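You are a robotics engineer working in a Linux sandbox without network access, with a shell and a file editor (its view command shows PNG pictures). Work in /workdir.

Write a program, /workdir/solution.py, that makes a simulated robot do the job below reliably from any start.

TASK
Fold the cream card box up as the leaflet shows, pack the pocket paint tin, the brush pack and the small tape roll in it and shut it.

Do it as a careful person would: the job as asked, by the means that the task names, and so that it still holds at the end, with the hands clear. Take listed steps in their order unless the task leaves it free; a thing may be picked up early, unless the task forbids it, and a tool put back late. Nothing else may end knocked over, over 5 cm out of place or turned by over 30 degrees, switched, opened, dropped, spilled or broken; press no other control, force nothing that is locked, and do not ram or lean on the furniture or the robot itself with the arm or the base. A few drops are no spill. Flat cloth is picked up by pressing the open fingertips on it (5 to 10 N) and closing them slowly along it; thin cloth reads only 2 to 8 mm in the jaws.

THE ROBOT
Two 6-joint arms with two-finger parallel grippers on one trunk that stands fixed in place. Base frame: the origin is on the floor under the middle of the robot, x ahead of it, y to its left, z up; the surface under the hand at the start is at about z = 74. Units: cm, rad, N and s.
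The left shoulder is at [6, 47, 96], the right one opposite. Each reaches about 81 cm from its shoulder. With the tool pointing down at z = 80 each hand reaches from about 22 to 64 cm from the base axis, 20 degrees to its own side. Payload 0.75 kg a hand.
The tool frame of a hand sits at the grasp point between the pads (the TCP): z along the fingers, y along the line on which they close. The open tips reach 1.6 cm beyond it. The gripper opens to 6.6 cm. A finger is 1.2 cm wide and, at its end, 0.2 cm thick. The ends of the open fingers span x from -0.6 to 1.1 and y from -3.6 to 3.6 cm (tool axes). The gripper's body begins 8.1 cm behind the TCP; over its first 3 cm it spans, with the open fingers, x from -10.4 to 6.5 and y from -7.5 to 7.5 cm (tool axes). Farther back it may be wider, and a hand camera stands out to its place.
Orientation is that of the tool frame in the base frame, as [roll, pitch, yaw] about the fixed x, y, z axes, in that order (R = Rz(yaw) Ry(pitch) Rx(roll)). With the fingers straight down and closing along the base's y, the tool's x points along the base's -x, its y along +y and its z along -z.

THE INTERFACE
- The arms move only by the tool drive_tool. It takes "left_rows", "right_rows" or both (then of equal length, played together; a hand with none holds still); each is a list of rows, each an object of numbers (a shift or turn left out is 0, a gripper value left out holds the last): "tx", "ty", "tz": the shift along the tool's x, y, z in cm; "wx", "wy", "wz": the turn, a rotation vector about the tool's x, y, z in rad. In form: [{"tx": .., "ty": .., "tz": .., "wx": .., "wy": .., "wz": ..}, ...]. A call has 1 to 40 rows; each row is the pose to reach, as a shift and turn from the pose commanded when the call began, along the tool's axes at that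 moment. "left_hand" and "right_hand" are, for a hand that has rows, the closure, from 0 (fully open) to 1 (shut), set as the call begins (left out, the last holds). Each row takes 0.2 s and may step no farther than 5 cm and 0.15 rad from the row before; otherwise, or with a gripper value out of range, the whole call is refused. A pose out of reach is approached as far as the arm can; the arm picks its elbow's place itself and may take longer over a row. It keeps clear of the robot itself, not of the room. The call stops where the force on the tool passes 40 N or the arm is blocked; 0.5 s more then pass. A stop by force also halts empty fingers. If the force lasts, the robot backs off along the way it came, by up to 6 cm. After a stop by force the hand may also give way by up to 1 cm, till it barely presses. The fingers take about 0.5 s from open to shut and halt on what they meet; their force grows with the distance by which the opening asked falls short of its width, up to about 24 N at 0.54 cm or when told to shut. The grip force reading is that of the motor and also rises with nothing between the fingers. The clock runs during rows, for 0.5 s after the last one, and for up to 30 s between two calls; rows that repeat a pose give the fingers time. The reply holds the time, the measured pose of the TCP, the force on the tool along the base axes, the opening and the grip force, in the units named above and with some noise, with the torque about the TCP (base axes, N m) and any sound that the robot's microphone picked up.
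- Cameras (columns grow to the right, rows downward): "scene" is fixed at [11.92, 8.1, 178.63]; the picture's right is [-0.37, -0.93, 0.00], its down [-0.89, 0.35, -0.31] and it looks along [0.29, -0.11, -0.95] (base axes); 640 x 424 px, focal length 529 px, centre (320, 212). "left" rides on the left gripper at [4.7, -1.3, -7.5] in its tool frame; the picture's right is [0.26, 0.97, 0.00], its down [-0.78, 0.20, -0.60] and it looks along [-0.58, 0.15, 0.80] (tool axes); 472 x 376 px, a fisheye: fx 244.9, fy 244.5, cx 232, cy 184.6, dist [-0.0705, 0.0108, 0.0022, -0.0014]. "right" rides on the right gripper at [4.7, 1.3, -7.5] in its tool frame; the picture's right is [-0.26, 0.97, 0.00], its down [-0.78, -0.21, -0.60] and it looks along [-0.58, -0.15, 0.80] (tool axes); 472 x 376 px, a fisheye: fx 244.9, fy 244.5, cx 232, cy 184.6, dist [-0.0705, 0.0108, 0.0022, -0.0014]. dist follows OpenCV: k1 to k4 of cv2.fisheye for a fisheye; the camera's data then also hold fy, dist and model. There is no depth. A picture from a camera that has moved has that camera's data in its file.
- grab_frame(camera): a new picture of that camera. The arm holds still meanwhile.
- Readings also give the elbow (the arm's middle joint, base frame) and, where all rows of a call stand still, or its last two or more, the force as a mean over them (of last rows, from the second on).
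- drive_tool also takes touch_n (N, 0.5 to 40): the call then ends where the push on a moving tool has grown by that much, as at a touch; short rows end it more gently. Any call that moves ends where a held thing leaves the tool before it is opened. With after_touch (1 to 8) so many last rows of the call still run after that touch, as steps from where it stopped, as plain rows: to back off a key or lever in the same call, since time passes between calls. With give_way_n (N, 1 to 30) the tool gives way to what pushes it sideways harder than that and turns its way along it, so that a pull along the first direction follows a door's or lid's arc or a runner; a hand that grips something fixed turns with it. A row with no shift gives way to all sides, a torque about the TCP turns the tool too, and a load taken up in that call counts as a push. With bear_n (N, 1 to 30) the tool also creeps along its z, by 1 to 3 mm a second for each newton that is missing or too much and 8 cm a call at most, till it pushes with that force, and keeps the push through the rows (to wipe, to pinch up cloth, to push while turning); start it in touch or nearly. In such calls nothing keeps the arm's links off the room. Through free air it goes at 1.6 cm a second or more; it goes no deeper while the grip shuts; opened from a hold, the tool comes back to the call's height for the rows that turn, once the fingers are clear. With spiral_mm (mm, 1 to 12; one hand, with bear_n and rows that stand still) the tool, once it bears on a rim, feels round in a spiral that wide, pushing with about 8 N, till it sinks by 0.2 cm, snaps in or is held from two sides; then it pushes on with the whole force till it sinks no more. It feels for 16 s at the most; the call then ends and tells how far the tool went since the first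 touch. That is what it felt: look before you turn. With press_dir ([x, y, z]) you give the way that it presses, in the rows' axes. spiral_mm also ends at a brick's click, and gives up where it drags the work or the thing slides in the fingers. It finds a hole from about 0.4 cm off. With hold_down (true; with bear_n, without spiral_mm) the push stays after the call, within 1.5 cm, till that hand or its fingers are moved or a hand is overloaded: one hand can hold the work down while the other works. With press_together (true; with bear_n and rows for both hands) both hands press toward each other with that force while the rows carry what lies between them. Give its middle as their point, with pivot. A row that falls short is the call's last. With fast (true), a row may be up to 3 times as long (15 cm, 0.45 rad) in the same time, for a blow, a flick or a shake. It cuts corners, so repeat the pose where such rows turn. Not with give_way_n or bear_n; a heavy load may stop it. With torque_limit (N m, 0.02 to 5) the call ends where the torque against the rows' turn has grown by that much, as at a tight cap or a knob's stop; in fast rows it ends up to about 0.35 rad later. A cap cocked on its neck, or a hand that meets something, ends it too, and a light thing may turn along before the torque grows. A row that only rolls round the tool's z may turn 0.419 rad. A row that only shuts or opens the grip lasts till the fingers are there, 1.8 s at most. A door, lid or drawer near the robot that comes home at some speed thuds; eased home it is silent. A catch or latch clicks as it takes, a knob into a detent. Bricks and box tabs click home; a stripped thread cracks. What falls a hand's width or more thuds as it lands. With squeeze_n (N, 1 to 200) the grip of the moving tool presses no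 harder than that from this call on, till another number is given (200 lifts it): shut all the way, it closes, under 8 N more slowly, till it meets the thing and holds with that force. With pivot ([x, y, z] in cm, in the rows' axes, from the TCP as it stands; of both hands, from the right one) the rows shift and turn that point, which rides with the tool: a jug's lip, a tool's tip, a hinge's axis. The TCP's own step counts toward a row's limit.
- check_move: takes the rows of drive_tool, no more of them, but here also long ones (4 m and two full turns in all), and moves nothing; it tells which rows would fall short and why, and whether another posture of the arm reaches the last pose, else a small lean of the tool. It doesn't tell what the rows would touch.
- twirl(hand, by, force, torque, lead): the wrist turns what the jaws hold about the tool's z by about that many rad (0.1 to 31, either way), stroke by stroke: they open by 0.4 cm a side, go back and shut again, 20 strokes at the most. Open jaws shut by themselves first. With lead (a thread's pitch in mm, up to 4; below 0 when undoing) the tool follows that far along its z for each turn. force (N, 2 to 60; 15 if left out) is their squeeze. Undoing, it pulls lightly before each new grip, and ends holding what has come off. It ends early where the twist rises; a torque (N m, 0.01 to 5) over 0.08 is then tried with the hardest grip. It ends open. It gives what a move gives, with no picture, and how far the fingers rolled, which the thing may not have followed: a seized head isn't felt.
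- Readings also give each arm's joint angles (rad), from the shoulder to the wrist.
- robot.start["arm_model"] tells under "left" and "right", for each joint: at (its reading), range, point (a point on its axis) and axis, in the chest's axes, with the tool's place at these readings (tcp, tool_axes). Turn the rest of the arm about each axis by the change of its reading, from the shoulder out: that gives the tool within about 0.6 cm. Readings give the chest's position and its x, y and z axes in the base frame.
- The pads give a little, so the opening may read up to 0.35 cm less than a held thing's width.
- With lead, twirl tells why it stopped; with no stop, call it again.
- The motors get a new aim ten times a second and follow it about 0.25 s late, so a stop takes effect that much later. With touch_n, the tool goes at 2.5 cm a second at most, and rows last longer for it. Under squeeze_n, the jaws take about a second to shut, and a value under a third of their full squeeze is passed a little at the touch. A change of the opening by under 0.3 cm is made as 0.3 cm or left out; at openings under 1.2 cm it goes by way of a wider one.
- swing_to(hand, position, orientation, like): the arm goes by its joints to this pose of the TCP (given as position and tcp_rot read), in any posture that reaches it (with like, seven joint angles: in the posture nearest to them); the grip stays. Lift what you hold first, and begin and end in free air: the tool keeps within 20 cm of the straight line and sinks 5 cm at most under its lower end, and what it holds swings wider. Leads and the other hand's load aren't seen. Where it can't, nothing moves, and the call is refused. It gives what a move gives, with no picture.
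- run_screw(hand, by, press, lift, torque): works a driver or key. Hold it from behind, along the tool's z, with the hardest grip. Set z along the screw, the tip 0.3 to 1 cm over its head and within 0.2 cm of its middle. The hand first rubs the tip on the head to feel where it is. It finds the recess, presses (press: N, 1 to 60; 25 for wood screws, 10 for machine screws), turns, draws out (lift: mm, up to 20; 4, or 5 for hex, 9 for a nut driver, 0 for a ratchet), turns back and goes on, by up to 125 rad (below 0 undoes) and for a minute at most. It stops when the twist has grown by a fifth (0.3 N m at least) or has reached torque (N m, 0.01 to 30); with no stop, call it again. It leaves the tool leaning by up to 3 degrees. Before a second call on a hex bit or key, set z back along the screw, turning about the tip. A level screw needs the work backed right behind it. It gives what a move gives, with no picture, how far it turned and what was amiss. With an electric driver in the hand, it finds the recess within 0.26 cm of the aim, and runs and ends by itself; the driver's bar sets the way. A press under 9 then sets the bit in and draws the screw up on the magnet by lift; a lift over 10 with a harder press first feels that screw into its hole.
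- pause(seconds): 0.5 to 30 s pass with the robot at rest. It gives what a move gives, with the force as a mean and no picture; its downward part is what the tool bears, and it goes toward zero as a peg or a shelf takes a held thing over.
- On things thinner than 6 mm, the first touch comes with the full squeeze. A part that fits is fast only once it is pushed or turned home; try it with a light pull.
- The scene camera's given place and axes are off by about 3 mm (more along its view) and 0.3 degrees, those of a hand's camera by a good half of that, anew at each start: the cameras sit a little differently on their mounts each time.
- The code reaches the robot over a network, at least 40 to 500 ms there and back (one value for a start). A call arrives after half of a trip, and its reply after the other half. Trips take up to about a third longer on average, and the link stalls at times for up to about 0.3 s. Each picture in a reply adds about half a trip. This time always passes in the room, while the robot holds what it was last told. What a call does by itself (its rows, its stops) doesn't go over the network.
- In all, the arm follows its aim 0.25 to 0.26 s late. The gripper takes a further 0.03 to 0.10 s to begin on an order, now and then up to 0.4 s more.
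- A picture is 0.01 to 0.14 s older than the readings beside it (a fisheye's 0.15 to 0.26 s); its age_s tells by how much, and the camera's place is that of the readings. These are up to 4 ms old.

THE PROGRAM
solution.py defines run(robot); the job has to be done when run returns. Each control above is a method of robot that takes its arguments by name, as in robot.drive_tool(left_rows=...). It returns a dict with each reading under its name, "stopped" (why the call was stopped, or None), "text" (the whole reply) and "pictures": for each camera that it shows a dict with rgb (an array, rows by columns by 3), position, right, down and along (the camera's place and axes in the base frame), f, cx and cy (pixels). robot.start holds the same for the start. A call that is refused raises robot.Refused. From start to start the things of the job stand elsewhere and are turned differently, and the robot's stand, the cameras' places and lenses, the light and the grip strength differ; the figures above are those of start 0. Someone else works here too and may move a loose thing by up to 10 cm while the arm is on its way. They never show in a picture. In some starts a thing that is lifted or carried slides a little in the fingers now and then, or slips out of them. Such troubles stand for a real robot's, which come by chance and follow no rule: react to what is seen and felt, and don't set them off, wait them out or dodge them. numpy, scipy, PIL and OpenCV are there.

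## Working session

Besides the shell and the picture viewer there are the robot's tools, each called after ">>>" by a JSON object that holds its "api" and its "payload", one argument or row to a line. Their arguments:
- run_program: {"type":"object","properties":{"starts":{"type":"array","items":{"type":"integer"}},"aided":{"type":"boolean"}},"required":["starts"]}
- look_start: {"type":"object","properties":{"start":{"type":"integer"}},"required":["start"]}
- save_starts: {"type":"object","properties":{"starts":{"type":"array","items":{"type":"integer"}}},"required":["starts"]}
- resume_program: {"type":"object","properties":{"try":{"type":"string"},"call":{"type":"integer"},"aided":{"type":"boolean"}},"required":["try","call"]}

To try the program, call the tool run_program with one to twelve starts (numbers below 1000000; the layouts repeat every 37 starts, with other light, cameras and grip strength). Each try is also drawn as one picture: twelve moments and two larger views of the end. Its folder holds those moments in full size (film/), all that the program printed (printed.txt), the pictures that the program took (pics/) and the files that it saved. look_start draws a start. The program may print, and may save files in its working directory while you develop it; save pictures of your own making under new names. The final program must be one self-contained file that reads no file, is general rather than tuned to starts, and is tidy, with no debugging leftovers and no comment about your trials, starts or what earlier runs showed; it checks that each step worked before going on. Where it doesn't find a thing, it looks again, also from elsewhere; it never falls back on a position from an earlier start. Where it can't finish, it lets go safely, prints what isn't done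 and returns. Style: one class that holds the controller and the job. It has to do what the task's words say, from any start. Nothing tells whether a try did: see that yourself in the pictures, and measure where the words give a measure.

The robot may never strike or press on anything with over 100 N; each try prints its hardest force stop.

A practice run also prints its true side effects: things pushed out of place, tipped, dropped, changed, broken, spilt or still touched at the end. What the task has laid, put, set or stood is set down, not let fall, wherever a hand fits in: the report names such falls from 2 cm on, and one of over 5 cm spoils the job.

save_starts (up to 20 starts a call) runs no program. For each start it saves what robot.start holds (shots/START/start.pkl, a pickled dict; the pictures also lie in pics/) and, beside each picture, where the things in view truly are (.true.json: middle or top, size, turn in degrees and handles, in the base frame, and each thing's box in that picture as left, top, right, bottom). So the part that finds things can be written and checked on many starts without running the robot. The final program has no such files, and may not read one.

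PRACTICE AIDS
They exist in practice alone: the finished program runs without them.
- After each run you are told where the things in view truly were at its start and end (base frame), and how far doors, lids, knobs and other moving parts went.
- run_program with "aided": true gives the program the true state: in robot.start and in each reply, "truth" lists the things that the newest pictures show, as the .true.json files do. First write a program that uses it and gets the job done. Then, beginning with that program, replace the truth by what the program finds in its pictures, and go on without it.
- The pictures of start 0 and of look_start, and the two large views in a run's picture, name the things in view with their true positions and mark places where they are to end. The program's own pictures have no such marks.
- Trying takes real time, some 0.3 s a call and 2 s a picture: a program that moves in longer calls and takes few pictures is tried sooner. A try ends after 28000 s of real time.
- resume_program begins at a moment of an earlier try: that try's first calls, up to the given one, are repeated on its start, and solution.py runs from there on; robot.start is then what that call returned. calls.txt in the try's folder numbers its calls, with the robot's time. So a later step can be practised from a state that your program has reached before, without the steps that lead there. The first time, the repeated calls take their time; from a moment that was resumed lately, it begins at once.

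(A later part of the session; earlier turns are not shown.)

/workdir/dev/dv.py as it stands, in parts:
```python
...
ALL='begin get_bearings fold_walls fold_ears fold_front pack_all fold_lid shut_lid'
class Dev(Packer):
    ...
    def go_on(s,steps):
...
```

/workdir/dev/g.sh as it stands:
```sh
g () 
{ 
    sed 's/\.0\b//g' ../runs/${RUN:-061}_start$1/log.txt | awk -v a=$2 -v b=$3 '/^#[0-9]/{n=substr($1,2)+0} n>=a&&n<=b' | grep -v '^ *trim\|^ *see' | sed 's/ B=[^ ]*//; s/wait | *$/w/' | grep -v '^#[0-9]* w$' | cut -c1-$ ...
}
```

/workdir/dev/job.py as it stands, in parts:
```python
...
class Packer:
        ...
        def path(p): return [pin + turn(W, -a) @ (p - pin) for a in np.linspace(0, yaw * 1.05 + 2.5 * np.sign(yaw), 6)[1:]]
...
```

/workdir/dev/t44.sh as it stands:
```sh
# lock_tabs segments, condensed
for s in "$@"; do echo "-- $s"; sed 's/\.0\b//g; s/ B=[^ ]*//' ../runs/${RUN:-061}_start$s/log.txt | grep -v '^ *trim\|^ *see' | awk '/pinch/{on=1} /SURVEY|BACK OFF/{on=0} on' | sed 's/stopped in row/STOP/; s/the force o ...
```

```bash
cd /workdir/dev; RUN=064 bash t44.sh 13; RUN=065; . ./g.sh; g 1 1044 1080
```

```text
-- 13
    pinch 1.73; l -0.2,5.8,0.4 F7 g0 rim=93; r 3.4,-6.9,3.1 F0 g1.6 rim=90 in=72;w rim=88 in=75; r 3.6,-6.9,3.4 F-7 g1.5 rim=84 in=80;w rim=76 in=93; r 3.8,-6.8,3.9 F-6 g1.2 rim=75 in=96;w rim=70 in=105; r 3.9,-6.8,4.2 F-8 g0.9 rim=69 in=109;w rim=68 in=112; r 3.5,-7.1,2.6 F14 g0.8 rim=76 in=104; l 0.2,5.3,1.4 F-5 g0; l -0.6,6.8,8.8 F-3 g0 rim=77; l -8.8,-6.8,11.2 F1 g4 in=103; pic left; l -5.4,-7.9,8 F2 g0; l -5.4,-7.9,6.4 F4 g0; l -5.5,-7.9,5.5 F17 g0 rim=79 in=101; l -5.5,-7.9,5.5 F22 g0 rim=80;w in=100 heard: click, click; l -5.5,-7.9,5.5 F28 g0; r 3.3,-7.7,2.6 F-1 g0.8 rim=83 in=98; r 3.3,-7.4,4.1 F-5 g2.5 rim=95 in=86; r 3.5,-7.5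,7.5 F-5 g2.5 in=85; r 3.5,-7.6,7.5 F2 g0; r 3.6,-7.5,7.1 F3 g0; r 3.3,-7.9,5.2 F12 g0; r 3.3,-7.9,5.2 F16 g0; r 3.3,-7.9,5.2 F20 g0; r 3.6,-7.6,7.8 F-5 g0; l -5.6,-5.9,8.3 F-4 g0 rim=93 in=86; r 3.4,-7.8,11.9 F-6 g0;
#1044  r -0.3,-3.1,17.5 e-0.3,0.5,-0.1 F-8,-11,-2 g6.6 | 
#1045  r -0.2,-3.9,13.6 e-0.2,0.5,-0.1 F1,3,3 g5.9 | 
#1046  r -0.4,-4.7,12.1 e-0.4,0.7,0.2 F8,11,0 g5.9 | lid=55 flap=63
#1047  r -0.3,-5,11.3 e-0.3,0.4,0.4 F8,8,-1 g5.6 | lid=57 flap=72
#1048  r -0.3,-4.7,9.9 e-0.3,0.8,0.5 F7,5,-1 g5 | bk=90 lid=63 flap=92
#1049  r -0.1,-4.7,9.1 e-0.1,0.5,0.3 F2,0,5 g4.4 | lid=66 flap=103
#1050  r -0.2,-4.6,8.5 e-0.2,0.4,0.2 F1,-1,4 g3.5 | lid=70 flap=117
#1051  r -0.4,-4.7,7.7 e-0.4,0.5,0.3 F3,0,4 g3.5 | bk=89 lid=72
#1052  r -0.3,-4.9,6.8 e-0.3,0.5,0.3 F1,-2,4 g3.5 | lid=77 flap=114
#1053  r -0.2,-5.1,6.6 e-0.2,0.5,0.5 F-3,-4,-3 g3.2 | lid=80 flap=113
#1054  r -0.3,-5.6,5.7 e-0.3,0.1,-0.3 F-6,-6,3 g3.2 | bk=90 lid=84 flap=97
#1055  r -0.5,-6.2,5.8 e-0.5,0.3,-0.3 F-7,-5,1 g4.5 | bk=87 nb=92 fb=92 lid=87 flap=91
#1056  r -0.5,-7.2,5.7 e-0.5,0.4,-0.3 F-7,-7,2 g6.6 | bk=88 lid=88 flap=90
#1057  r -0.5,-7.4,5.6 e-0.5,0.2,-0.3 F-6,-7,1 g6.6 | lid=90 flap=89
#1058  r -0.5,-7.4,5.1 e-0.5,0.3,-0.3 F2,1,4 g6.6 | fb=91 lid=92 flap=87
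#1059  r -0.6,-7.5,4.6 e-0.6,0.1,-0.4 F-2,-1,5 g6.6 | lid=95 flap=85
#1060  r -0.6,-7.4,4.6 e-0.6,0.2,-0.1 F-3,-3,11 g6.5 | nb=90 fb=90
#1061  r -0.5,-7.3,4.6 e-0.5,0.3,0.2 F-3,-4,12 g6.5 |
#1063  r -0.3,-7.3,6.9 e-0.3,0.4,0.1 F-1,-1,-5 g6.6 | 
#1064  l 0.1,10.7,9.6 e0,-0.1,0 F7,-6,-4 g6.6 | fw=101
#1065  r -0.3,-7.4,13.8 e-0.3,0.3,0 F-1,-0,-5 g6.6 | 
#1067 SURVEY r -8.6,-24.5,17.1 e-0.3,0.5,0.1 F5,4,-1 g6.6 | 
#1068  l -5.4,12.8,23.9 e-0,-0,0.1 F1,-2,-5 g6.6 | 
#1070  pic left | 
    vis survey [ 0.7 -0.3 -0.3] bk=88+1 nb=90+8 fb=90+6 
    STATE in=93 N=92 rim=86 nf=90 bk=88 fr=89 nb=90 F=92 fb=90 ff=90 lid=95 flap=85 nw=97 fw=101
#1071  l -9.9,32.7,17.1 e0,-0.1,0.1 F6,-6,0 g6.6 | 
```

```bash
cd /workdir/dev; grep -n "note" p[1-6].py | grep -v "^p[1-6].py:[0-9]*: *self.note(" | cut -c1-200; cat > ../solution.py <<E
import sys; sys.path.insert(0,'/workdir/dev')
from dv import *
def run(robot):
    c=Dev(robot); c.digits=0; c.rescue=False
    c.go_on(ALL)
E
```

```text
p2.py:155:        if score > 12: self.note('travel', h, round(score))
p2.py:309:    def note(self, *a): pass
```

>>> {"api": "run_program", "payload": {
  "starts": [3,9,11,14,15,17,18,19,43,49],
  "aided": true
}}

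```text
start 3: the program ran to its end; ended at 3104 s after 1473 calls; force stops 2, the hardest at 40 N; side effects: none; picture: runs/066_start3/film.png
truly, at the start (base frame, cm): cream card box middle [38.8, 17.7, 74.1], turned 36.0 degrees; pocket paint tin middle [64.3, -14.1, 74.8], turned -2.0 degrees; cream card box inside top [38.7, 17.8, 74.3], turned 36.0 degrees; brush pack middle [34.0, -5.6, 74.8], turned -11.0 degrees; small tape roll middle [34.2, -15.3, 74.9], turned 36.0 degrees; cream card box left side middle [29.7, 11.2, 74.1], turned to 0.0 degrees (shut 90.0, open 0.0); cream card box left back ear middle [23.6, 19.8, 74.1], turned to 0.0 degrees (shut 90.0, open 0.0); cream card box left front ear middle [36.0, 2.5, 74.1], turned to -0.0 degrees (shut 90.0, open 0.0); cream card box back wall middle [32.6, 26.3, 74.1], turned to -0.0 degrees (shut 90.0, open 0.0); cream card box front wall middle [45.0, 9.0, 74.1], turned to -0.0 degrees (shut 90.0, open 0.0); cream card box wall top middle [46.6, 6.8, 74.1], turned to -0.0 degrees (shut 90.0, open 0.0); cream card box right side middle [47.8, 24.2, 74.1], turned to 0.0 degrees (shut 90.0, open 0.0); cream card box inner wall middle [48.2, 4.5, 74.1], turned to -0.0 degrees (shut 90.0, open 0.0); cream card box left lid wing middle [18.4, 28.9, 74.1], turned to 0.0 degrees (shut 90.0, open 0.0); cream card box right back ear middle [41.7, 32.7, 74.1], turned to 0.0 degrees (shut 90.0, open 0.0); cream card box lid middle [26.7, 34.5, 74.1], turned to -0.0 degrees (shut 90.0, open 0.0)
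truly, at the end (base frame, cm): cream card box middle [38.0, -8.2, 74.1], turned -2.0 degrees; cream card box inside top [38.0, -8.0, 74.3], turned -2.0 degrees; cream card box wall top middle [37.8, -16.1, 79.1], turned to 84.4 degrees (shut 90.0, open 0.0); cream card box front wall middle [37.8, -16.4, 76.6], turned to 89.4 degrees (shut 90.0, open 0.0); cream card box inner wall middle [37.8, -15.7, 76.7], turned to 94.7 degrees (shut 90.0, open 0.0); cream card box left side middle [29.4, -8.0, 76.6], turned to 91.3 degrees (shut 90.0, open 0.0); cream card box left lid wing middle [30.1, -7.5, 76.8], turned to 98.0 degrees (shut 90.0, open 0.0); cream card box lid middle [38.0, -7.5, 78.7], turned to 94.8 degrees (shut 90.0, open 0.0); cream card box back wall middle [38.2, 0.0, 76.6], turned to 87.6 degrees (shut 90.0, open 0.0); cream card box right side middle [46.6, -8.4, 76.6], turned to 91.3 degrees (shut 90.0, open 0.0); violet paint pot middle [37.1, 58.8, 75.2], turned 90.0 degrees; ochre paint pot middle [43.7, 58.8, 75.2], turned 90.0 degrees; box leaflet middle [70.4, 12.0, 87.3], turned -90.0 degrees; round mixing cup middle [51.7, 60.0, 74.9], turned 90.0 degrees
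truly, parts that move: cream card box left side turns from 90 (shut) to 0 (open) degrees: 0 at the start, 0 to 158.1 on the way, 91.3 at the end; cream card box left back ear turns from 90 (shut) to 0 (open) degrees: 0 at the start, -69.2 to 165.3 on the way, 89.5 at the end; cream card box left front ear turns from 90 (shut) to 0 (open) degrees: -0 at the start, -69.3 to 143.9 on the way, 89.6 at the end; cream card box back wall turns from 90 (shut) to 0 (open) degrees: -0 at the start, -1.5 to 90.6 on the way, 87.6 at the end; cream card box front wall turns from 90 (shut) to 0 (open) degrees: -0 at the start, -0 to 90.7 on the way, 89.4 at the end; cream card box wall top turns from 90 (shut) to 0 (open) degrees: -0 at the start, -2.1 to 91 on the way, 84.4 at the end; cream card box right side turns from 90 (shut) to 0 (open) degrees: 0 at the start, 0 to 159.2 on the way, 91.3 at the end; cream card box inner wall turns from 90 (shut) to 0 (open) degrees: -0 at the start, -0 to 138.3 on the way, 94.7 at the end
The box is folded, packed and shut.
N=91.0 nb=90.0 nf=90.0 bk=88.0 fr=89.0 rim=84.0 F=91.0 in=95.0 nw=98.0 fb=90.0 lid=95.0 fw=99.0 flap=85.0 ff=90.0 B=38.0,-8.2,0.0/-2/0

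start 9: the program ran to its end; ended at 2145 s after 1039 calls; force stops 1, the hardest at 41 N; side effects: none; picture: runs/066_start9/film.png
truly, at the start (base frame, cm): cream card box middle [45.7, 14.8, 74.1], turned -4.0 degrees; pocket paint tin middle [56.3, -12.8, 74.8], turned 56.0 degrees; cream card box inside top [45.7, 15.0, 74.3], turned -4.0 degrees; brush pack middle [47.2, -12.9, 74.8], turned 86.0 degrees; small tape roll middle [34.6, -14.4, 74.9], turned -2.0 degrees; cream card box left side middle [34.6, 15.6, 74.1], turned to 0.0 degrees (shut 90.0, open 0.0); cream card box left back ear middle [35.4, 26.1, 74.1], turned to 0.0 degrees (shut 90.0, open 0.0); cream card box inner wall middle [44.5, -1.3, 74.1], turned to 0.0 degrees (shut 90.0, open 0.0); cream card box left front ear middle [33.9, 4.9, 74.1], turned to -0.0 degrees (shut 90.0, open 0.0); cream card box wall top middle [44.7, 1.4, 74.1], turned to -0.0 degrees (shut 90.0, open 0.0); cream card box front wall middle [44.9, 4.2, 74.1], turned to -0.0 degrees (shut 90.0, open 0.0); cream card box back wall middle [46.4, 25.4, 74.1], turned to -0.0 degrees (shut 90.0, open 0.0); cream card box left lid wing middle [37.1, 36.5, 74.1], turned to 0.0 degrees (shut 90.0, open 0.0); cream card box lid middle [47.2, 35.5, 74.1], turned to 0.0 degrees (shut 90.0, open 0.0); cream card box right front ear middle [56.0, 3.3, 74.1], turned to -0.0 degrees (shut 90.0, open 0.0); cream card box right side middle [56.8, 14.0, 74.1], turned to 0.0 degrees (shut 90.0, open 0.0)
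truly, at the end (base frame, cm): cream card box middle [38.6, -7.4, 74.1], turned -1.0 degrees; pocket paint tin middle [35.4, -8.9, 75.1], turned 89.0 degrees; cream card box inside top [38.6, -7.3, 74.3], turned -1.0 degrees; brush pack middle [38.7, -2.3, 75.1], turned -1.0 degrees; small tape roll middle [41.8, -9.4, 75.2], turned -4.0 degrees; cream card box wall top middle [38.5, -15.3, 79.1], turned to 88.6 degrees (shut 90.0, open 0.0); cream card box left front ear middle [32.9, -15.2, 76.5], turned to 89.6 degrees (shut 90.0, open 0.0); cream card box front wall middle [38.5, -15.6, 76.6], turned to 89.4 degrees (shut 90.0, open 0.0); cream card box inner wall middle [38.5, -14.9, 76.7], turned to 90.6 degrees (shut 90.0, open 0.0); cream card box lid flap middle [38.5, -14.5, 76.4], turned to 84.9 degrees (shut 90.0, open 0.0); cream card box left side middle [30.0, -7.4, 76.6], turned to 91.3 degrees (shut 90.0, open 0.0); cream card box left lid wing middle [30.6, -6.9, 76.8], turned to 96.8 degrees (shut 90.0, open 0.0); cream card box lid middle [38.6, -6.7, 78.7], turned to 94.8 degrees (shut 90.0, open 0.0); cream card box left back ear middle [32.8, 0.5, 76.5], turned to 89.5 degrees (shut 90.0, open 0.0); cream card box back wall middle [38.7, 0.8, 76.6], turned to 87.6 degrees (shut 90.0, open 0.0); cream card box right lid wing middle [46.6, -7.1, 76.8], turned to 96.9 degrees (shut 90.0, open 0.0)
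truly, parts that move: cream card box left side turns from 90 (shut) to 0 (open) degrees: 0 at the start, 0 to 158.5 on the way, 91.3 at the end; cream card box left back ear turns from 90 (shut) to 0 (open) degrees: 0 at the start, -70.8 to 164.6 on the way, 89.5 at the end; cream card box inner wall turns from 90 (shut) to 0 (open) degrees: 0 at the start, -0.1 to 139.9 on the way, 90.6 at the end; cream card box left front ear turns from 90 (shut) to 0 (open) degrees: -0 at the start, -70.8 to 147.4 on the way, 89.6 at the end; cream card box wall top turns from 90 (shut) to 0 (open) degrees: -0 at the start, -1.6 to 95.2 on the way, 88.6 at the end; cream card box front wall turns from 90 (shut) to 0 (open) degrees: -0 at the start, -0 to 91.8 on the way, 89.4 at the end; cream card box back wall turns from 90 (shut) to 0 (open) degrees: -0 at the start, -1.2 to 90.7 on the way, 87.6 at the end; cream card box left lid wing turns from 90 (shut) to 0 (open) degrees: 0 at the start, 0 to 163.7 on the way, 96.8 at the end
The box is folded, packed and shut.
N=91.0 nb=90.0 in=91.0 nf=90.0 rim=89.0 fr=89.0 bk=88.0 nw=97.0 lid=95.0 ff=90.0 F=91.0 flap=85.0 fb=90.0 fw=97.0 B=38.6,-7.4,0.0/-1/0

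start 11: the program ran to its end; ended at 1890 s after 886 calls; force stops 0; side effects: none; picture: runs/066_start11/film.png
truly, at the start (base frame, cm): cream card box middle [44.7, 10.7, 74.1], turned 8.0 degrees; pocket paint tin middle [56.7, -13.9, 74.8], turned -46.0 degrees; cream card box inside top [44.7, 10.8, 74.3], turned 8.0 degrees; brush pack middle [40.5, -15.0, 74.8], turned 128.0 degrees; small tape roll middle [31.0, -21.1, 74.9], turned 178.0 degrees; cream card box left side middle [33.7, 9.2, 74.1], turned to 0.0 degrees (shut 90.0, open 0.0); cream card box left front ear middle [35.1, -1.5, 74.1], turned to -0.0 degrees (shut 90.0, open 0.0); cream card box left back ear middle [32.3, 19.6, 74.1], turned to 0.0 degrees (shut 90.0, open 0.0); cream card box front wall middle [46.1, 0.1, 74.1], turned to -0.0 degrees (shut 90.0, open 0.0); cream card box back wall middle [43.2, 21.2, 74.1], turned to -0.0 degrees (shut 90.0, open 0.0); cream card box wall top middle [46.5, -2.6, 74.1], turned to -0.0 degrees (shut 90.0, open 0.0); cream card box inner wall middle [46.9, -5.4, 74.1], turned to 0.0 degrees (shut 90.0, open 0.0); cream card box right side middle [55.7, 12.2, 74.1], turned to 0.0 degrees (shut 90.0, open 0.0); cream card box left lid wing middle [31.8, 30.1, 74.1], turned to 0.0 degrees (shut 90.0, open 0.0); cream card box right front ear middle [57.1, 1.5, 74.1], turned to -0.0 degrees (shut 90.0, open 0.0); cream card box lid middle [41.9, 31.2, 74.1], turned to 0.0 degrees (shut 90.0, open 0.0)
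truly, at the end (base frame, cm): cream card box inside top [37.7, -9.5, 74.3], turned -3.0 degrees; cream card box wall top middle [37.3, -17.5, 79.0], turned to 93.8 degrees (shut 90.0, open 0.0); cream card box front wall middle [37.3, -17.8, 76.6], turned to 89.4 degrees (shut 90.0, open 0.0); cream card box inner wall middle [37.3, -17.1, 76.6], turned to 85.3 degrees (shut 90.0, open 0.0); cream card box left side middle [29.1, -9.2, 76.6], turned to 91.5 degrees (shut 90.0, open 0.0); cream card box left lid wing middle [29.8, -8.8, 76.8], turned to 97.4 degrees (shut 90.0, open 0.0); cream card box lid middle [37.7, -8.9, 78.7], turned to 94.8 degrees (shut 90.0, open 0.0); cream card box back wall middle [38.1, -1.4, 76.6], turned to 87.6 degrees (shut 90.0, open 0.0); cream card box right side middle [46.3, -10.1, 76.6], turned to 91.5 degrees (shut 90.0, open 0.0); grey paint pot middle [30.5, 53.8, 75.2], turned 90.0 degrees; violet paint pot middle [37.1, 53.8, 75.2], turned 90.0 degrees; ochre paint pot middle [43.7, 53.8, 75.2], turned 90.0 degrees; black paint pot middle [30.5, 60.2, 75.2], turned 90.0 degrees; box leaflet middle [70.3, 16.1, 87.3], turned -90.0 degrees; lemon yellow paint pot middle [37.1, 60.2, 75.2], turned 90.0 degrees; round mixing cup middle [51.7, 55.0, 74.9], turned 90.0 degrees
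truly, parts that move: cream card box left side turns from 90 (shut) to 0 (open) degrees: 0 at the start, 0 to 158.9 on the way, 91.5 at the end; cream card box left front ear turns from 90 (shut) to 0 (open) degrees: -0 at the start, -72.1 to 151.4 on the way, 89.6 at the end; cream card box left back ear turns from 90 (shut) to 0 (open) degrees: 0 at the start, -72 to 162.8 on the way, 89.5 at the end; cream card box front wall turns from 90 (shut) to 0 (open) degrees: -0 at the start, -0 to 90.5 on the way, 89.4 at the end; cream card box back wall turns from 90 (shut) to 0 (open) degrees: -0 at the start, -1.2 to 90.7 on the way, 87.6 at the end; cream card box wall top turns from 90 (shut) to 0 (open) degrees: -0 at the start, -0.1 to 94 on the way, 93.8 at the end; cream card box inner wall turns from 90 (shut) to 0 (open) degrees: 0 at the start, 0 to 111.2 on the way, 85.3 at the end; cream card box right side turns from 90 (shut) to 0 (open) degrees: 0 at the start, 0 to 158.6 on the way, 91.5 at the end
The box is folded, packed and shut.
N=92.0 nf=90.0 nb=90.0 fr=89.0 bk=88.0 rim=94.0 in=85.0 F=92.0 nw=97.0 ff=90.0 lid=95.0 flap=85.0 fw=101.0 fb=90.0 B=37.7,-9.6,0.0/-3/0

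start 14: the program ran to its end; ended at 1968 s after 957 calls; force stops 0; side effects: none; picture: runs/066_start14/film.png
truly, at the start (base frame, cm): cream card box middle [37.8, 10.7, 74.1], turned -7.0 degrees; pocket paint tin middle [36.5, -15.1, 74.8], turned 60.0 degrees; cream card box inside top [37.8, 10.9, 74.3], turned -7.0 degrees; brush pack middle [49.6, -14.1, 74.8], turned 90.0 degrees; small tape roll middle [57.1, -19.2, 74.9], turned 65.0 degrees; cream card box left side middle [26.7, 12.1, 74.1], turned to 0.0 degrees (shut 90.0, open 0.0); cream card box front wall middle [36.4, 0.2, 74.1], turned to -0.0 degrees (shut 90.0, open 0.0); cream card box left front ear middle [25.4, 1.5, 74.1], turned to -0.0 degrees (shut 90.0, open 0.0); cream card box wall top middle [36.1, -2.6, 74.1], turned to -0.0 degrees (shut 90.0, open 0.0); cream card box back wall middle [39.1, 21.3, 74.1], turned to -0.0 degrees (shut 90.0, open 0.0); cream card box left back ear middle [28.1, 22.6, 74.1], turned to 0.0 degrees (shut 90.0, open 0.0); cream card box inner wall middle [35.7, -5.3, 74.1], turned to 0.0 degrees (shut 90.0, open 0.0); cream card box right side middle [48.8, 9.3, 74.1], turned to 0.0 degrees (shut 90.0, open 0.0); cream card box right front ear middle [47.4, -1.3, 74.1], turned to -0.0 degrees (shut 90.0, open 0.0); cream card box right back ear middle [50.1, 19.8, 74.1], turned to 0.0 degrees (shut 90.0, open 0.0); cream card box lid middle [40.4, 31.3, 74.1], turned to 0.0 degrees (shut 90.0, open 0.0)
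truly, at the end (base frame, cm): cream card box middle [37.5, -7.6, 74.1], turned -2.0 degrees; pocket paint tin middle [34.6, -8.5, 75.1], turned -92.0 degrees; cream card box inside top [37.5, -7.5, 74.3], turned -2.0 degrees; brush pack middle [37.7, -2.2, 75.1], turned -1.0 degrees; small tape roll middle [40.9, -9.5, 75.2], turned 62.0 degrees; cream card box wall top middle [37.3, -15.5, 79.0], turned to 92.3 degrees (shut 90.0, open 0.0); cream card box left front ear middle [31.6, -15.3, 76.5], turned to 89.6 degrees (shut 90.0, open 0.0); cream card box front wall middle [37.3, -15.8, 76.6], turned to 89.4 degrees (shut 90.0, open 0.0); cream card box inner wall middle [37.3, -15.1, 76.6], turned to 86.9 degrees (shut 90.0, open 0.0); cream card box lid flap middle [37.3, -14.7, 76.4], turned to 84.8 degrees (shut 90.0, open 0.0); cream card box left side middle [28.9, -7.4, 76.6], turned to 91.5 degrees (shut 90.0, open 0.0); cream card box left lid wing middle [29.5, -6.9, 76.8], turned to 95.7 degrees (shut 90.0, open 0.0); cream card box lid middle [37.5, -6.9, 78.7], turned to 94.9 degrees (shut 90.0, open 0.0); cream card box left back ear middle [31.9, 0.4, 76.5], turned to 89.5 degrees (shut 90.0, open 0.0); cream card box back wall middle [37.8, 0.6, 76.6], turned to 87.6 degrees (shut 90.0, open 0.0); grey paint pot middle [30.5, 53.8, 75.2], turned 90.0 degrees
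truly, parts that move: cream card box left side turns from 90 (shut) to 0 (open) degrees: 0 at the start, 0 to 159.6 on the way, 91.5 at the end; cream card box front wall turns from 90 (shut) to 0 (open) degrees: -0 at the start, -0 to 90.7 on the way, 89.4 at the end; cream card box left front ear turns from 90 (shut) to 0 (open) degrees: -0 at the start, -74.5 to 152.9 on the way, 89.6 at the end; cream card box wall top turns from 90 (shut) to 0 (open) degrees: -0 at the start, -2.5 to 94 on the way, 92.3 at the end; cream card box back wall turns from 90 (shut) to 0 (open) degrees: -0 at the start, -1.2 to 90.6 on the way, 87.6 at the end; cream card box left back ear turns from 90 (shut) to 0 (open) degrees: 0 at the start, -74.4 to 160.3 on the way, 89.5 at the end; cream card box inner wall turns from 90 (shut) to 0 (open) degrees: 0 at the start, 0 to 137.6 on the way, 86.9 at the end; cream card box right side turns from 90 (shut) to 0 (open) degrees: 0 at the start, 0 to 155.2 on the way, 91.4 at the end
The box is folded, packed and shut.
N=92.0 fr=89.0 nf=90.0 rim=92.0 bk=88.0 nb=90.0 in=87.0 F=91.0 ff=90.0 fb=90.0 lid=95.0 flap=85.0 nw=96.0 fw=95.0 B=37.5,-7.6,0.0/-2/0

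start 15: the program ran to its end; ended at 2381 s after 1107 calls; force stops 1, the hardest at 40 N; side effects: none; picture: runs/066_start15/film.png
truly, at the start (base frame, cm): cream card box middle [43.4, 24.2, 74.1], turned -7.0 degrees; pocket paint tin middle [37.7, -7.8, 74.8], turned 92.0 degrees; cream card box inside top [43.4, 24.3, 74.3], turned -7.0 degrees; brush pack middle [56.6, -3.0, 74.8], turned 112.0 degrees; small tape roll middle [31.2, -17.7, 74.9], turned 144.0 degrees; cream card box left front ear middle [31.1, 14.7, 74.1], turned to -0.0 degrees (shut 90.0, open 0.0); cream card box front wall middle [42.2, 13.6, 74.1], turned to -0.0 degrees (shut 90.0, open 0.0); cream card box wall top middle [41.9, 10.8, 74.1], turned to 0.0 degrees (shut 90.0, open 0.0); cream card box left side middle [32.3, 25.4, 74.1], turned to -0.0 degrees (shut 90.0, open 0.0); cream card box inner wall middle [41.6, 8.1, 74.1], turned to 0.0 degrees (shut 90.0, open 0.0); cream card box right front ear middle [53.2, 12.2, 74.1], turned to -0.0 degrees (shut 90.0, open 0.0); cream card box left back ear middle [33.6, 35.9, 74.1], turned to 0.0 degrees (shut 90.0, open 0.0); cream card box back wall middle [44.6, 34.7, 74.1], turned to 0.0 degrees (shut 90.0, open 0.0); cream card box right side middle [54.4, 22.9, 74.1], turned to 0.0 degrees (shut 90.0, open 0.0); cream card box right back ear middle [55.6, 33.4, 74.1], turned to 0.0 degrees (shut 90.0, open 0.0); cream card box left lid wing middle [35.8, 46.2, 74.1], turned to 0.0 degrees (shut 90.0, open 0.0)
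truly, at the end (base frame, cm): cream card box inside top [38.0, -8.1, 74.3], turned -2.0 degrees; cream card box wall top middle [37.7, -16.1, 79.0], turned to 93.5 degrees (shut 90.0, open 0.0); cream card box front wall middle [37.7, -16.4, 76.6], turned to 89.4 degrees (shut 90.0, open 0.0); cream card box inner wall middle [37.7, -15.7, 76.6], turned to 85.6 degrees (shut 90.0, open 0.0); cream card box left side middle [29.4, -7.9, 76.6], turned to 91.4 degrees (shut 90.0, open 0.0); cream card box left lid wing middle [30.0, -7.5, 76.8], turned to 96.6 degrees (shut 90.0, open 0.0); cream card box lid middle [38.0, -7.5, 78.7], turned to 94.8 degrees (shut 90.0, open 0.0); cream card box back wall middle [38.3, 0.0, 76.6], turned to 87.6 degrees (shut 90.0, open 0.0); cream card box right side middle [46.6, -8.6, 76.6], turned to 91.4 degrees (shut 90.0, open 0.0); grey paint pot middle [35.5, 58.8, 75.2], turned 90.0 degrees; violet paint pot middle [42.1, 58.8, 75.2], turned 90.0 degrees; ochre paint pot middle [48.7, 58.8, 75.2], turned 90.0 degrees
truly, parts that move: cream card box left front ear turns from 90 (shut) to 0 (open) degrees: -0 at the start, -71.3 to 147.5 on the way, 89.6 at the end; cream card box front wall turns from 90 (shut) to 0 (open) degrees: -0 at the start, -0 to 93.2 on the way, 89.4 at the end; cream card box wall top turns from 90 (shut) to 0 (open) degrees: 0 at the start, -2.6 to 97.5 on the way, 93.5 at the end; cream card box left side turns from 90 (shut) to 0 (open) degrees: -0 at the start, -0 to 158.7 on the way, 91.4 at the end; cream card box inner wall turns from 90 (shut) to 0 (open) degrees: 0 at the start, -0.2 to 140.9 on the way, 85.6 at the end; cream card box right front ear turns from 90 (shut) to 0 (open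) degrees: -0 at the start, -70.3 to 148.7 on the way, 89.6 at the end; cream card box left back ear turns from 90 (shut) to 0 (open) degrees: 0 at the start, -71.3 to 160.8 on the way, 89.5 at the end; cream card box back wall turns from 90 (shut) to 0 (open) degrees: 0 at the start, -1.3 to 90.7 on the way, 87.6 at the end
The box is folded, packed and shut.
nf=90.0 fr=89.0 rim=94.0 N=91.0 in=86.0 ff=90.0 nb=90.0 bk=88.0 F=91.0 fb=90.0 nw=97.0 lid=95.0 flap=85.0 fw=99.0 B=38.0,-8.2,0.0/-2/0

start 17: the program ran to its end; ended at 2362 s after 1042 calls; force stops 0; side effects: none; picture: runs/066_start17/film.png
truly, at the start (base frame, cm): cream card box middle [39.6, 13.9, 74.1], turned 3.0 degrees; pocket paint tin middle [57.5, -19.9, 74.8], turned 169.0 degrees; cream card box inside top [39.6, 14.1, 74.3], turned 3.0 degrees; brush pack middle [44.9, -19.0, 74.8], turned -116.0 degrees; small tape roll middle [34.6, -14.6, 74.9], turned 64.0 degrees; cream card box inner wall middle [40.3, -2.2, 74.1], turned to 0.0 degrees (shut 90.0, open 0.0); cream card box left side middle [28.5, 13.4, 74.1], turned to 0.0 degrees (shut 90.0, open 0.0); cream card box wall top middle [40.2, 0.5, 74.1], turned to -0.0 degrees (shut 90.0, open 0.0); cream card box left back ear middle [28.0, 24.0, 74.1], turned to 0.0 degrees (shut 90.0, open 0.0); cream card box front wall middle [40.1, 3.3, 74.1], turned to -0.0 degrees (shut 90.0, open 0.0); cream card box back wall middle [39.1, 24.5, 74.1], turned to -0.0 degrees (shut 90.0, open 0.0); cream card box left front ear middle [29.0, 2.7, 74.1], turned to -0.0 degrees (shut 90.0, open 0.0); cream card box right front ear middle [51.2, 3.7, 74.1], turned to -0.0 degrees (shut 90.0, open 0.0); cream card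 box right side middle [50.7, 14.4, 74.1], turned to 0.0 degrees (shut 90.0, open 0.0); cream card box left lid wing middle [28.6, 34.5, 74.1], turned to 0.0 degrees (shut 90.0, open 0.0); cream card box lid middle [38.7, 34.6, 74.1], turned to 0.0 degrees (shut 90.0, open 0.0)
truly, at the end (base frame, cm): cream card box inside top [38.2, -8.0, 74.3], turned -2.0 degrees; cream card box wall top middle [37.9, -16.0, 79.0], turned to 91.5 degrees (shut 90.0, open 0.0); cream card box front wall middle [37.9, -16.4, 76.6], turned to 89.4 degrees (shut 90.0, open 0.0); cream card box inner wall middle [37.9, -15.7, 76.6], turned to 87.7 degrees (shut 90.0, open 0.0); cream card box left side middle [29.7, -7.8, 76.6], turned to 91.5 degrees (shut 90.0, open 0.0); cream card box left lid wing middle [30.4, -7.4, 76.8], turned to 99.5 degrees (shut 90.0, open 0.0); cream card box lid middle [38.3, -7.5, 78.7], turned to 94.8 degrees (shut 90.0, open 0.0); cream card box back wall middle [38.6, 0.1, 76.6], turned to 87.6 degrees (shut 90.0, open 0.0); cream card box right side middle [46.8, -8.5, 76.6], turned to 91.5 degrees (shut 90.0, open 0.0); grey paint pot middle [30.5, 53.8, 75.2], turned 90.0 degrees; violet paint pot middle [37.1, 53.8, 75.2], turned 90.0 degrees; ochre paint pot middle [43.7, 53.8, 75.2], turned 90.0 degrees; black paint pot middle [30.5, 60.2, 75.2], turned 90.0 degrees; lemon yellow paint pot middle [37.1, 60.2, 75.2], turned 90.0 degrees; box leaflet middle [68.6, 10.3, 87.3], turned -89.0 degrees; round mixing cup middle [51.7, 55.0, 74.9], turned 90.0 degrees
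truly, parts that move: cream card box inner wall turns from 90 (shut) to 0 (open) degrees: 0 at the start, 0 to 139.7 on the way, 87.7 at the end; cream card box left side turns from 90 (shut) to 0 (open) degrees: 0 at the start, 0 to 159 on the way, 91.5 at the end; cream card box wall top turns from 90 (shut) to 0 (open) degrees: -0 at the start, -2 to 92.9 on the way, 91.5 at the end; cream card box left back ear turns from 90 (shut) to 0 (open) degrees: 0 at the start, -72.3 to 163.2 on the way, 89.5 at the end; cream card box front wall turns from 90 (shut) to 0 (open) degrees: -0 at the start, -0 to 90.7 on the way, 89.4 at the end; cream card box back wall turns from 90 (shut) to 0 (open) degrees: -0 at the start, -1.2 to 90.7 on the way, 87.6 at the end; cream card box left front ear turns from 90 (shut) to 0 (open) degrees: -0 at the start, -72.4 to 150.6 on the way, 89.6 at the end; cream card box right front ear turns from 90 (shut) to 0 (open) degrees: -0 at the start, -73.9 to 146.2 on the way, 89.6 at the end
The box is folded, packed and shut.
in=88.0 N=92.0 rim=92.0 nb=90.0 fr=89.0 bk=88.0 nf=90.0 ff=90.0 F=92.0 nw=100.0 lid=95.0 flap=85.0 fb=90.0 fw=102.0 B=38.2,-8.2,0.0/-2/0

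start 18: the program ran to its end; ended at 1917 s after 947 calls; force stops 0; side effects: none; picture: runs/066_start18/film.png
truly, at the start (base frame, cm): cream card box middle [41.6, 3.2, 74.1], turned 8.0 degrees; pocket paint tin middle [67.1, -26.5, 74.8], turned 71.0 degrees; cream card box inside top [41.6, 3.3, 74.3], turned 8.0 degrees; brush pack middle [58.6, -19.7, 74.8], turned 101.0 degrees; small tape roll middle [39.2, -22.5, 74.9], turned 12.0 degrees; cream card box left side middle [30.6, 1.6, 74.1], turned to 0.0 degrees (shut 90.0, open 0.0); cream card box left back ear middle [29.1, 12.0, 74.1], turned to 0.0 degrees (shut 90.0, open 0.0); cream card box back wall middle [40.1, 13.7, 74.1], turned to -0.0 degrees (shut 90.0, open 0.0); cream card box left front ear middle [32.1, -9.1, 74.1], turned to -0.0 degrees (shut 90.0, open 0.0); cream card box front wall middle [43.1, -7.4, 74.1], turned to -0.0 degrees (shut 90.0, open 0.0); cream card box left lid wing middle [28.6, 22.5, 74.1], turned to 0.0 degrees (shut 90.0, open 0.0); cream card box right side middle [52.6, 4.7, 74.1], turned to 0.0 degrees (shut 90.0, open 0.0); cream card box lid middle [38.6, 23.7, 74.1], turned to 0.0 degrees (shut 90.0, open 0.0); cream card box wall top middle [43.5, -10.1, 74.1], turned to -0.0 degrees (shut 90.0, open 0.0); cream card box right back ear middle [51.1, 15.2, 74.1], turned to 0.0 degrees (shut 90.0, open 0.0); cream card box inner wall middle [43.9, -12.8, 74.1], turned to 0.0 degrees (shut 90.0, open 0.0)
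truly, at the end (base frame, cm): cream card box middle [38.3, -8.4, 74.1], turned -2.0 degrees; cream card box inside top [38.3, -8.2, 74.3], turned -2.0 degrees; cream card box wall top middle [38.1, -16.2, 79.0], turned to 93.6 degrees (shut 90.0, open 0.0); cream card box front wall middle [38.1, -16.6, 76.6], turned to 89.4 degrees (shut 90.0, open 0.0); cream card box inner wall middle [38.1, -15.8, 76.6], turned to 85.5 degrees (shut 90.0, open 0.0); cream card box lid flap middle [38.1, -15.4, 76.4], turned to 84.9 degrees (shut 90.0, open 0.0); cream card box left side middle [29.8, -8.1, 76.6], turned to 91.4 degrees (shut 90.0, open 0.0); cream card box left lid wing middle [30.5, -7.7, 76.9], turned to 101.1 degrees (shut 90.0, open 0.0); cream card box lid middle [38.4, -7.7, 78.7], turned to 94.8 degrees (shut 90.0, open 0.0); grey paint pot middle [35.5, 48.8, 75.2], turned 90.0 degrees; cream card box back wall middle [38.6, -0.1, 76.6], turned to 87.6 degrees (shut 90.0, open 0.0); violet paint pot middle [42.1, 48.8, 75.2], turned 90.0 degrees; cream card box right side middle [46.9, -8.6, 76.6], turned to 91.4 degrees (shut 90.0, open 0.0); ochre paint pot middle [48.7, 48.8, 75.2], turned 90.0 degrees; black paint pot middle [35.5, 55.2, 75.2], turned 90.0 degrees; lemon yellow paint pot middle [42.1, 55.2, 75.2], turned 90.0 degrees
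truly, parts that move: cream card box left side turns from 90 (shut) to 0 (open) degrees: 0 at the start, 0 to 158.5 on the way, 91.4 at the end; cream card box left back ear turns from 90 (shut) to 0 (open) degrees: 0 at the start, -70.9 to 167.7 on the way, 89.5 at the end; cream card box back wall turns from 90 (shut) to 0 (open) degrees: -0 at the start, -1.2 to 90.7 on the way, 87.6 at the end; cream card box left front ear turns from 90 (shut) to 0 (open) degrees: -0 at the start, -70.9 to 148.5 on the way, 89.6 at the end; cream card box front wall turns from 90 (shut) to 0 (open) degrees: -0 at the start, -0 to 90.7 on the way, 89.4 at the end; cream card box left lid wing turns from 90 (shut) to 0 (open) degrees: 0 at the start, 0 to 171.6 on the way, 101.1 at the end; cream card box right side turns from 90 (shut) to 0 (open) degrees: 0 at the start, 0 to 159.5 on the way, 91.4 at the end; cream card box lid turns from 90 (shut) to 0 (open) degrees: 0 at the start, -0.5 to 94.9 on the way, 94.8 at the end
The box is folded, packed and shut.
N=91.0 nb=90.0 bk=88.0 nf=90.0 fr=89.0 nw=101.0 F=91.0 lid=95.0 rim=94.0 fb=90.0 in=86.0 flap=85.0 fw=100.0 ff=90.0 B=38.3,-8.4,0.0/-2/0

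start 19: the program ran to its end; ended at 1874 s after 943 calls; force stops 0; side effects: none; picture: runs/066_start19/film.png
truly, at the start (base frame, cm): cream card box middle [44.6, 8.3, 74.1], turned -7.0 degrees; pocket paint tin middle [56.6, -24.0, 74.8], turned -159.0 degrees; cream card box inside top [44.7, 8.4, 74.3], turned -7.0 degrees; brush pack middle [41.5, -25.1, 74.8], turned -22.0 degrees; small tape roll middle [47.3, -16.1, 74.9], turned 6.0 degrees; cream card box left side middle [33.6, 9.7, 74.1], turned to 0.0 degrees (shut 90.0, open 0.0); cream card box left front ear middle [32.2, -0.9, 74.1], turned to -0.0 degrees (shut 90.0, open 0.0); cream card box left back ear middle [35.0, 20.2, 74.1], turned to 0.0 degrees (shut 90.0, open 0.0); cream card box front wall middle [43.2, -2.3, 74.1], turned to -0.0 degrees (shut 90.0, open 0.0); cream card box back wall middle [46.0, 18.8, 74.1], turned to -0.0 degrees (shut 90.0, open 0.0); cream card box wall top middle [42.9, -5.0, 74.1], turned to -0.0 degrees (shut 90.0, open 0.0); cream card box inner wall middle [42.5, -7.8, 74.1], turned to 0.0 degrees (shut 90.0, open 0.0); cream card box right side middle [55.7, 6.8, 74.1], turned to 0.0 degrees (shut 90.0, open 0.0); cream card box left lid wing middle [37.4, 30.4, 74.1], turned to 0.0 degrees (shut 90.0, open 0.0); cream card box right front ear middle [54.2, -3.8, 74.1], turned to -0.0 degrees (shut 90.0, open 0.0); cream card box lid middle [47.3, 28.8, 74.1], turned to 0.0 degrees (shut 90.0, open 0.0)
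truly, at the end (base frame, cm): cream card box middle [40.9, -10.5, 74.1], turned -3.0 degrees; cream card box inside top [40.9, -10.3, 74.3], turned -3.0 degrees; cream card box wall top middle [40.4, -18.3, 79.0], turned to 94.5 degrees (shut 90.0, open 0.0); cream card box front wall middle [40.4, -18.6, 76.6], turned to 89.5 degrees (shut 90.0, open 0.0); cream card box inner wall middle [40.5, -17.9, 76.6], turned to 84.7 degrees (shut 90.0, open 0.0); cream card box lid flap middle [40.5, -17.5, 76.7], turned to 85.9 degrees (shut 90.0, open 0.0); cream card box back wall middle [41.3, -2.2, 76.6], turned to 87.6 degrees (shut 90.0, open 0.0); cream card box left side middle [32.3, -10.0, 76.6], turned to 91.5 degrees (shut 90.0, open 0.0); cream card box left lid wing middle [33.1, -9.6, 77.0], turned to 101.4 degrees (shut 90.0, open 0.0); cream card box lid middle [40.9, -9.8, 78.9], turned to 93.8 degrees (shut 90.0, open 0.0); grey paint pot middle [40.5, 48.8, 75.2], turned 90.0 degrees; cream card box right side middle [49.4, -10.9, 76.6], turned to 91.5 degrees (shut 90.0, open 0.0); violet paint pot middle [47.1, 48.8, 75.2], turned 90.0 degrees; black paint pot middle [40.5, 55.2, 75.2], turned 90.0 degrees; ochre paint pot middle [53.7, 48.8, 75.2], turned 90.0 degrees; lemon yellow paint pot middle [47.1, 55.2, 75.2], turned 90.0 degrees
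truly, parts that move: cream card box left side turns from 90 (shut) to 0 (open) degrees: 0 at the start, 0 to 158.7 on the way, 91.5 at the end; cream card box left front ear turns from 90 (shut) to 0 (open) degrees: -0 at the start, -71.4 to 150 on the way, 89.6 at the end; cream card box left back ear turns from 90 (shut) to 0 (open) degrees: 0 at the start, -71.4 to 160 on the way, 89.5 at the end; cream card box front wall turns from 90 (shut) to 0 (open) degrees: -0 at the start, -0 to 90.8 on the way, 89.5 at the end; cream card box back wall turns from 90 (shut) to 0 (open) degrees: -0 at the start, -1.2 to 90.6 on the way, 87.6 at the end; cream card box wall top turns from 90 (shut) to 0 (open) degrees: -0 at the start, -0.2 to 97.7 on the way, 94.5 at the end; cream card box inner wall turns from 90 (shut) to 0 (open) degrees: 0 at the start, 0 to 109.5 on the way, 84.7 at the end; cream card box right side turns from 90 (shut) to 0 (open) degrees: 0 at the start, 0 to 159.2 on the way, 91.5 at the end
The box is folded, packed and shut.
N=92.0 nf=90.0 nb=90.0 fr=90.0 bk=88.0 rim=94.0 in=85.0 F=92.0 nw=101.0 ff=90.0 lid=94.0 flap=86.0 fb=90.0 fw=97.0 B=40.9,-10.5,0.0/-3/0

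start 43: the program ran to its end; ended at 2106 s after 1028 calls; force stops 1, the hardest at 40 N; side effects: none; picture: runs/066_start43/film.png
truly, at the start (base frame, cm): cream card box middle [44.6, 6.9, 74.1], turned -19.0 degrees; pocket paint tin middle [60.8, -18.1, 74.8], turned 4.0 degrees; cream card box inside top [44.7, 7.1, 74.3], turned -19.0 degrees; brush pack middle [48.9, -19.5, 74.8], turned -49.0 degrees; small tape roll middle [36.0, -16.6, 74.9], turned 62.0 degrees; cream card box inner wall middle [39.4, -8.4, 74.1], turned to 0.0 degrees (shut 90.0, open 0.0); cream card box left side middle [34.1, 10.5, 74.1], turned to 0.0 degrees (shut 90.0, open 0.0); cream card box wall top middle [40.3, -5.8, 74.1], turned to -0.0 degrees (shut 90.0, open 0.0); cream card box left back ear middle [37.5, 20.5, 74.1], turned to 0.0 degrees (shut 90.0, open 0.0); cream card box front wall middle [41.2, -3.2, 74.1], turned to -0.0 degrees (shut 90.0, open 0.0); cream card box left front ear middle [30.7, 0.3, 74.1], turned to -0.0 degrees (shut 90.0, open 0.0); cream card box right front ear middle [51.7, -6.8, 74.1], turned to -0.0 degrees (shut 90.0, open 0.0); cream card box back wall middle [48.0, 17.0, 74.1], turned to -0.0 degrees (shut 90.0, open 0.0); cream card box left lid wing middle [41.8, 30.1, 74.1], turned to 0.0 degrees (shut 90.0, open 0.0); cream card box lid middle [51.3, 26.6, 74.1], turned to 0.0 degrees (shut 90.0, open 0.0); cream card box right side middle [55.1, 3.4, 74.1], turned to 0.0 degrees (shut 90.0, open 0.0)
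truly, at the end (base frame, cm): cream card box middle [37.9, -7.9, 74.1], turned 0.0 degrees; pocket paint tin middle [35.3, -9.2, 75.1], turned 90.0 degrees; cream card box inside top [37.9, -7.7, 74.3], turned 0.0 degrees; brush pack middle [38.6, -2.7, 75.1], turned 1.0 degrees; small tape roll middle [42.0, -8.9, 75.2], turned 65.0 degrees; cream card box wall top middle [37.9, -15.7, 79.0], turned to 92.6 degrees (shut 90.0, open 0.0); cream card box left front ear middle [32.2, -15.7, 76.5], turned to 89.6 degrees (shut 90.0, open 0.0); cream card box front wall middle [37.9, -16.0, 76.6], turned to 89.4 degrees (shut 90.0, open 0.0); cream card box inner wall middle [37.9, -15.3, 76.6], turned to 86.6 degrees (shut 90.0, open 0.0); cream card box lid flap middle [37.9, -14.9, 76.4], turned to 84.9 degrees (shut 90.0, open 0.0); cream card box left side middle [29.3, -7.8, 76.6], turned to 91.5 degrees (shut 90.0, open 0.0); cream card box left lid wing middle [30.1, -7.3, 76.8], turned to 100.2 degrees (shut 90.0, open 0.0); cream card box lid middle [37.9, -7.2, 78.7], turned to 94.8 degrees (shut 90.0, open 0.0); cream card box left back ear middle [32.1, 0.0, 76.5], turned to 89.5 degrees (shut 90.0, open 0.0); cream card box back wall middle [38.0, 0.4, 76.6], turned to 87.6 degrees (shut 90.0, open 0.0); cream card box right back ear middle [43.8, 0.0, 76.5], turned to 89.5 degrees (shut 90.0, open 0.0)
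truly, parts that move: cream card box inner wall turns from 90 (shut) to 0 (open) degrees: 0 at the start, 0 to 139.2 on the way, 86.6 at the end; cream card box left side turns from 90 (shut) to 0 (open) degrees: 0 at the start, 0 to 158.7 on the way, 91.5 at the end; cream card box wall top turns from 90 (shut) to 0 (open) degrees: -0 at the start, -2.3 to 95.2 on the way, 92.6 at the end; cream card box left back ear turns from 90 (shut) to 0 (open) degrees: 0 at the start, -71.6 to 163.5 on the way, 89.5 at the end; cream card box front wall turns from 90 (shut) to 0 (open) degrees: -0 at the start, -0 to 90.7 on the way, 89.4 at the end; cream card box left front ear turns from 90 (shut) to 0 (open) degrees: -0 at the start, -71.6 to 146.7 on the way, 89.6 at the end; cream card box right front ear turns from 90 (shut) to 0 (open) degrees: -0 at the start, -72.3 to 150.6 on the way, 89.6 at the end; cream card box back wall turns from 90 (shut) to 0 (open) degrees: -0 at the start, -0.8 to 90.7 on the way, 87.6 at the end
The box is folded, packed and shut.
in=87.0 N=92.0 rim=93.0 nb=90.0 fr=89.0 nf=90.0 ff=90.0 bk=88.0 nw=100.0 lid=95.0 F=92.0 fb=90.0 fw=99.0 flap=85.0 B=37.9,-7.9,0.0/0/0

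start 49: the program ran to its end; ended at 1948 s after 902 calls; force stops 0; side effects: none; picture: runs/066_start49/film.png
truly, at the start (base frame, cm): cream card box middle [38.9, -4.8, 74.1], turned 17.0 degrees; pocket paint tin middle [40.6, -29.6, 74.8], turned -35.0 degrees; cream card box inside top [38.9, -4.6, 74.3], turned 17.0 degrees; brush pack middle [54.4, -29.5, 74.8], turned 89.0 degrees; small tape roll middle [28.8, -28.0, 74.9], turned 75.0 degrees; cream card box left back ear middle [25.1, 2.0, 74.1], turned to 0.0 degrees (shut 90.0, open 0.0); cream card box left side middle [28.3, -8.1, 74.1], turned to 0.0 degrees (shut 90.0, open 0.0); cream card box back wall middle [35.7, 5.4, 74.1], turned to -0.0 degrees (shut 90.0, open 0.0); cream card box left lid wing middle [23.0, 12.3, 74.1], turned to 0.0 degrees (shut 90.0, open 0.0); cream card box left front ear middle [31.5, -18.3, 74.1], turned to -0.0 degrees (shut 90.0, open 0.0); cream card box lid middle [32.7, 15.0, 74.1], turned to 0.0 degrees (shut 90.0, open 0.0); cream card box front wall middle [42.1, -14.9, 74.1], turned to -0.0 degrees (shut 90.0, open 0.0); cream card box right back ear middle [46.3, 8.6, 74.1], turned to 0.0 degrees (shut 90.0, open 0.0); cream card box right side middle [49.5, -1.4, 74.1], turned to 0.0 degrees (shut 90.0, open 0.0); cream card box wall top middle [42.9, -17.6, 74.1], turned to -0.0 degrees (shut 90.0, open 0.0); cream card box inner wall middle [43.7, -20.2, 74.1], turned to 0.0 degrees (shut 90.0, open 0.0)
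truly, at the end (base frame, cm): cream card box inside top [38.7, -7.6, 74.3], turned -3.0 degrees; cream card box wall top middle [38.3, -15.6, 79.0], turned to 94.3 degrees (shut 90.0, open 0.0); cream card box front wall middle [38.3, -15.9, 76.6], turned to 89.5 degrees (shut 90.0, open 0.0); cream card box inner wall middle [38.3, -15.2, 76.6], turned to 84.9 degrees (shut 90.0, open 0.0); cream card box lid flap middle [38.3, -14.8, 76.4], turned to 84.9 degrees (shut 90.0, open 0.0); grey paint pot middle [30.5, 43.8, 75.2], turned 90.0 degrees; violet paint pot middle [37.1, 43.8, 75.2], turned 90.0 degrees; cream card box left side middle [30.1, -7.3, 76.6], turned to 91.5 degrees (shut 90.0, open 0.0); cream card box left lid wing middle [30.8, -6.9, 76.8], turned to 97.7 degrees (shut 90.0, open 0.0); cream card box lid middle [38.7, -7.1, 78.7], turned to 94.8 degrees (shut 90.0, open 0.0); ochre paint pot middle [43.7, 43.8, 75.2], turned 90.0 degrees; cream card box back wall middle [39.1, 0.5, 76.6], turned to 87.6 degrees (shut 90.0, open 0.0); black paint pot middle [30.5, 50.2, 75.2], turned 90.0 degrees; lemon yellow paint pot middle [37.1, 50.2, 75.2], turned 90.0 degrees; cream card box right side middle [47.3, -8.2, 76.6], turned to 91.4 degrees (shut 90.0, open 0.0); turquoise paint pot middle [43.7, 50.2, 75.2], turned 90.0 degrees
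truly, parts that move: cream card box left back ear turns from 90 (shut) to 0 (open) degrees: 0 at the start, -71.5 to 162.4 on the way, 89.5 at the end; cream card box left side turns from 90 (shut) to 0 (open) degrees: 0 at the start, 0 to 158.7 on the way, 91.5 at the end; cream card box back wall turns from 90 (shut) to 0 (open) degrees: -0 at the start, -1.2 to 90.6 on the way, 87.6 at the end; cream card box left lid wing turns from 90 (shut) to 0 (open) degrees: 0 at the start, 0 to 166 on the way, 97.7 at the end; cream card box left front ear turns from 90 (shut) to 0 (open) degrees: -0 at the start, -71.5 to 147 on the way, 89.6 at the end; cream card box lid turns from 90 (shut) to 0 (open) degrees: 0 at the start, -0.5 to 94.9 on the way, 94.8 at the end; cream card box front wall turns from 90 (shut) to 0 (open) degrees: -0 at the start, -0 to 90.5 on the way, 89.5 at the end; cream card box right back ear turns from 90 (shut) to 0 (open) degrees: 0 at the start, -47.6 to 160.4 on the way, 89.5 at the end
The box is folded, packed and shut.
nb=90.0 N=92.0 bk=88.0 nw=98.0 nf=90.0 lid=95.0 fr=90.0 fb=90.0 F=91.0 rim=94.0 in=85.0 flap=85.0 fw=101.0 ff=90.0 B=38.7,-7.8,0.0/-3/0
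```

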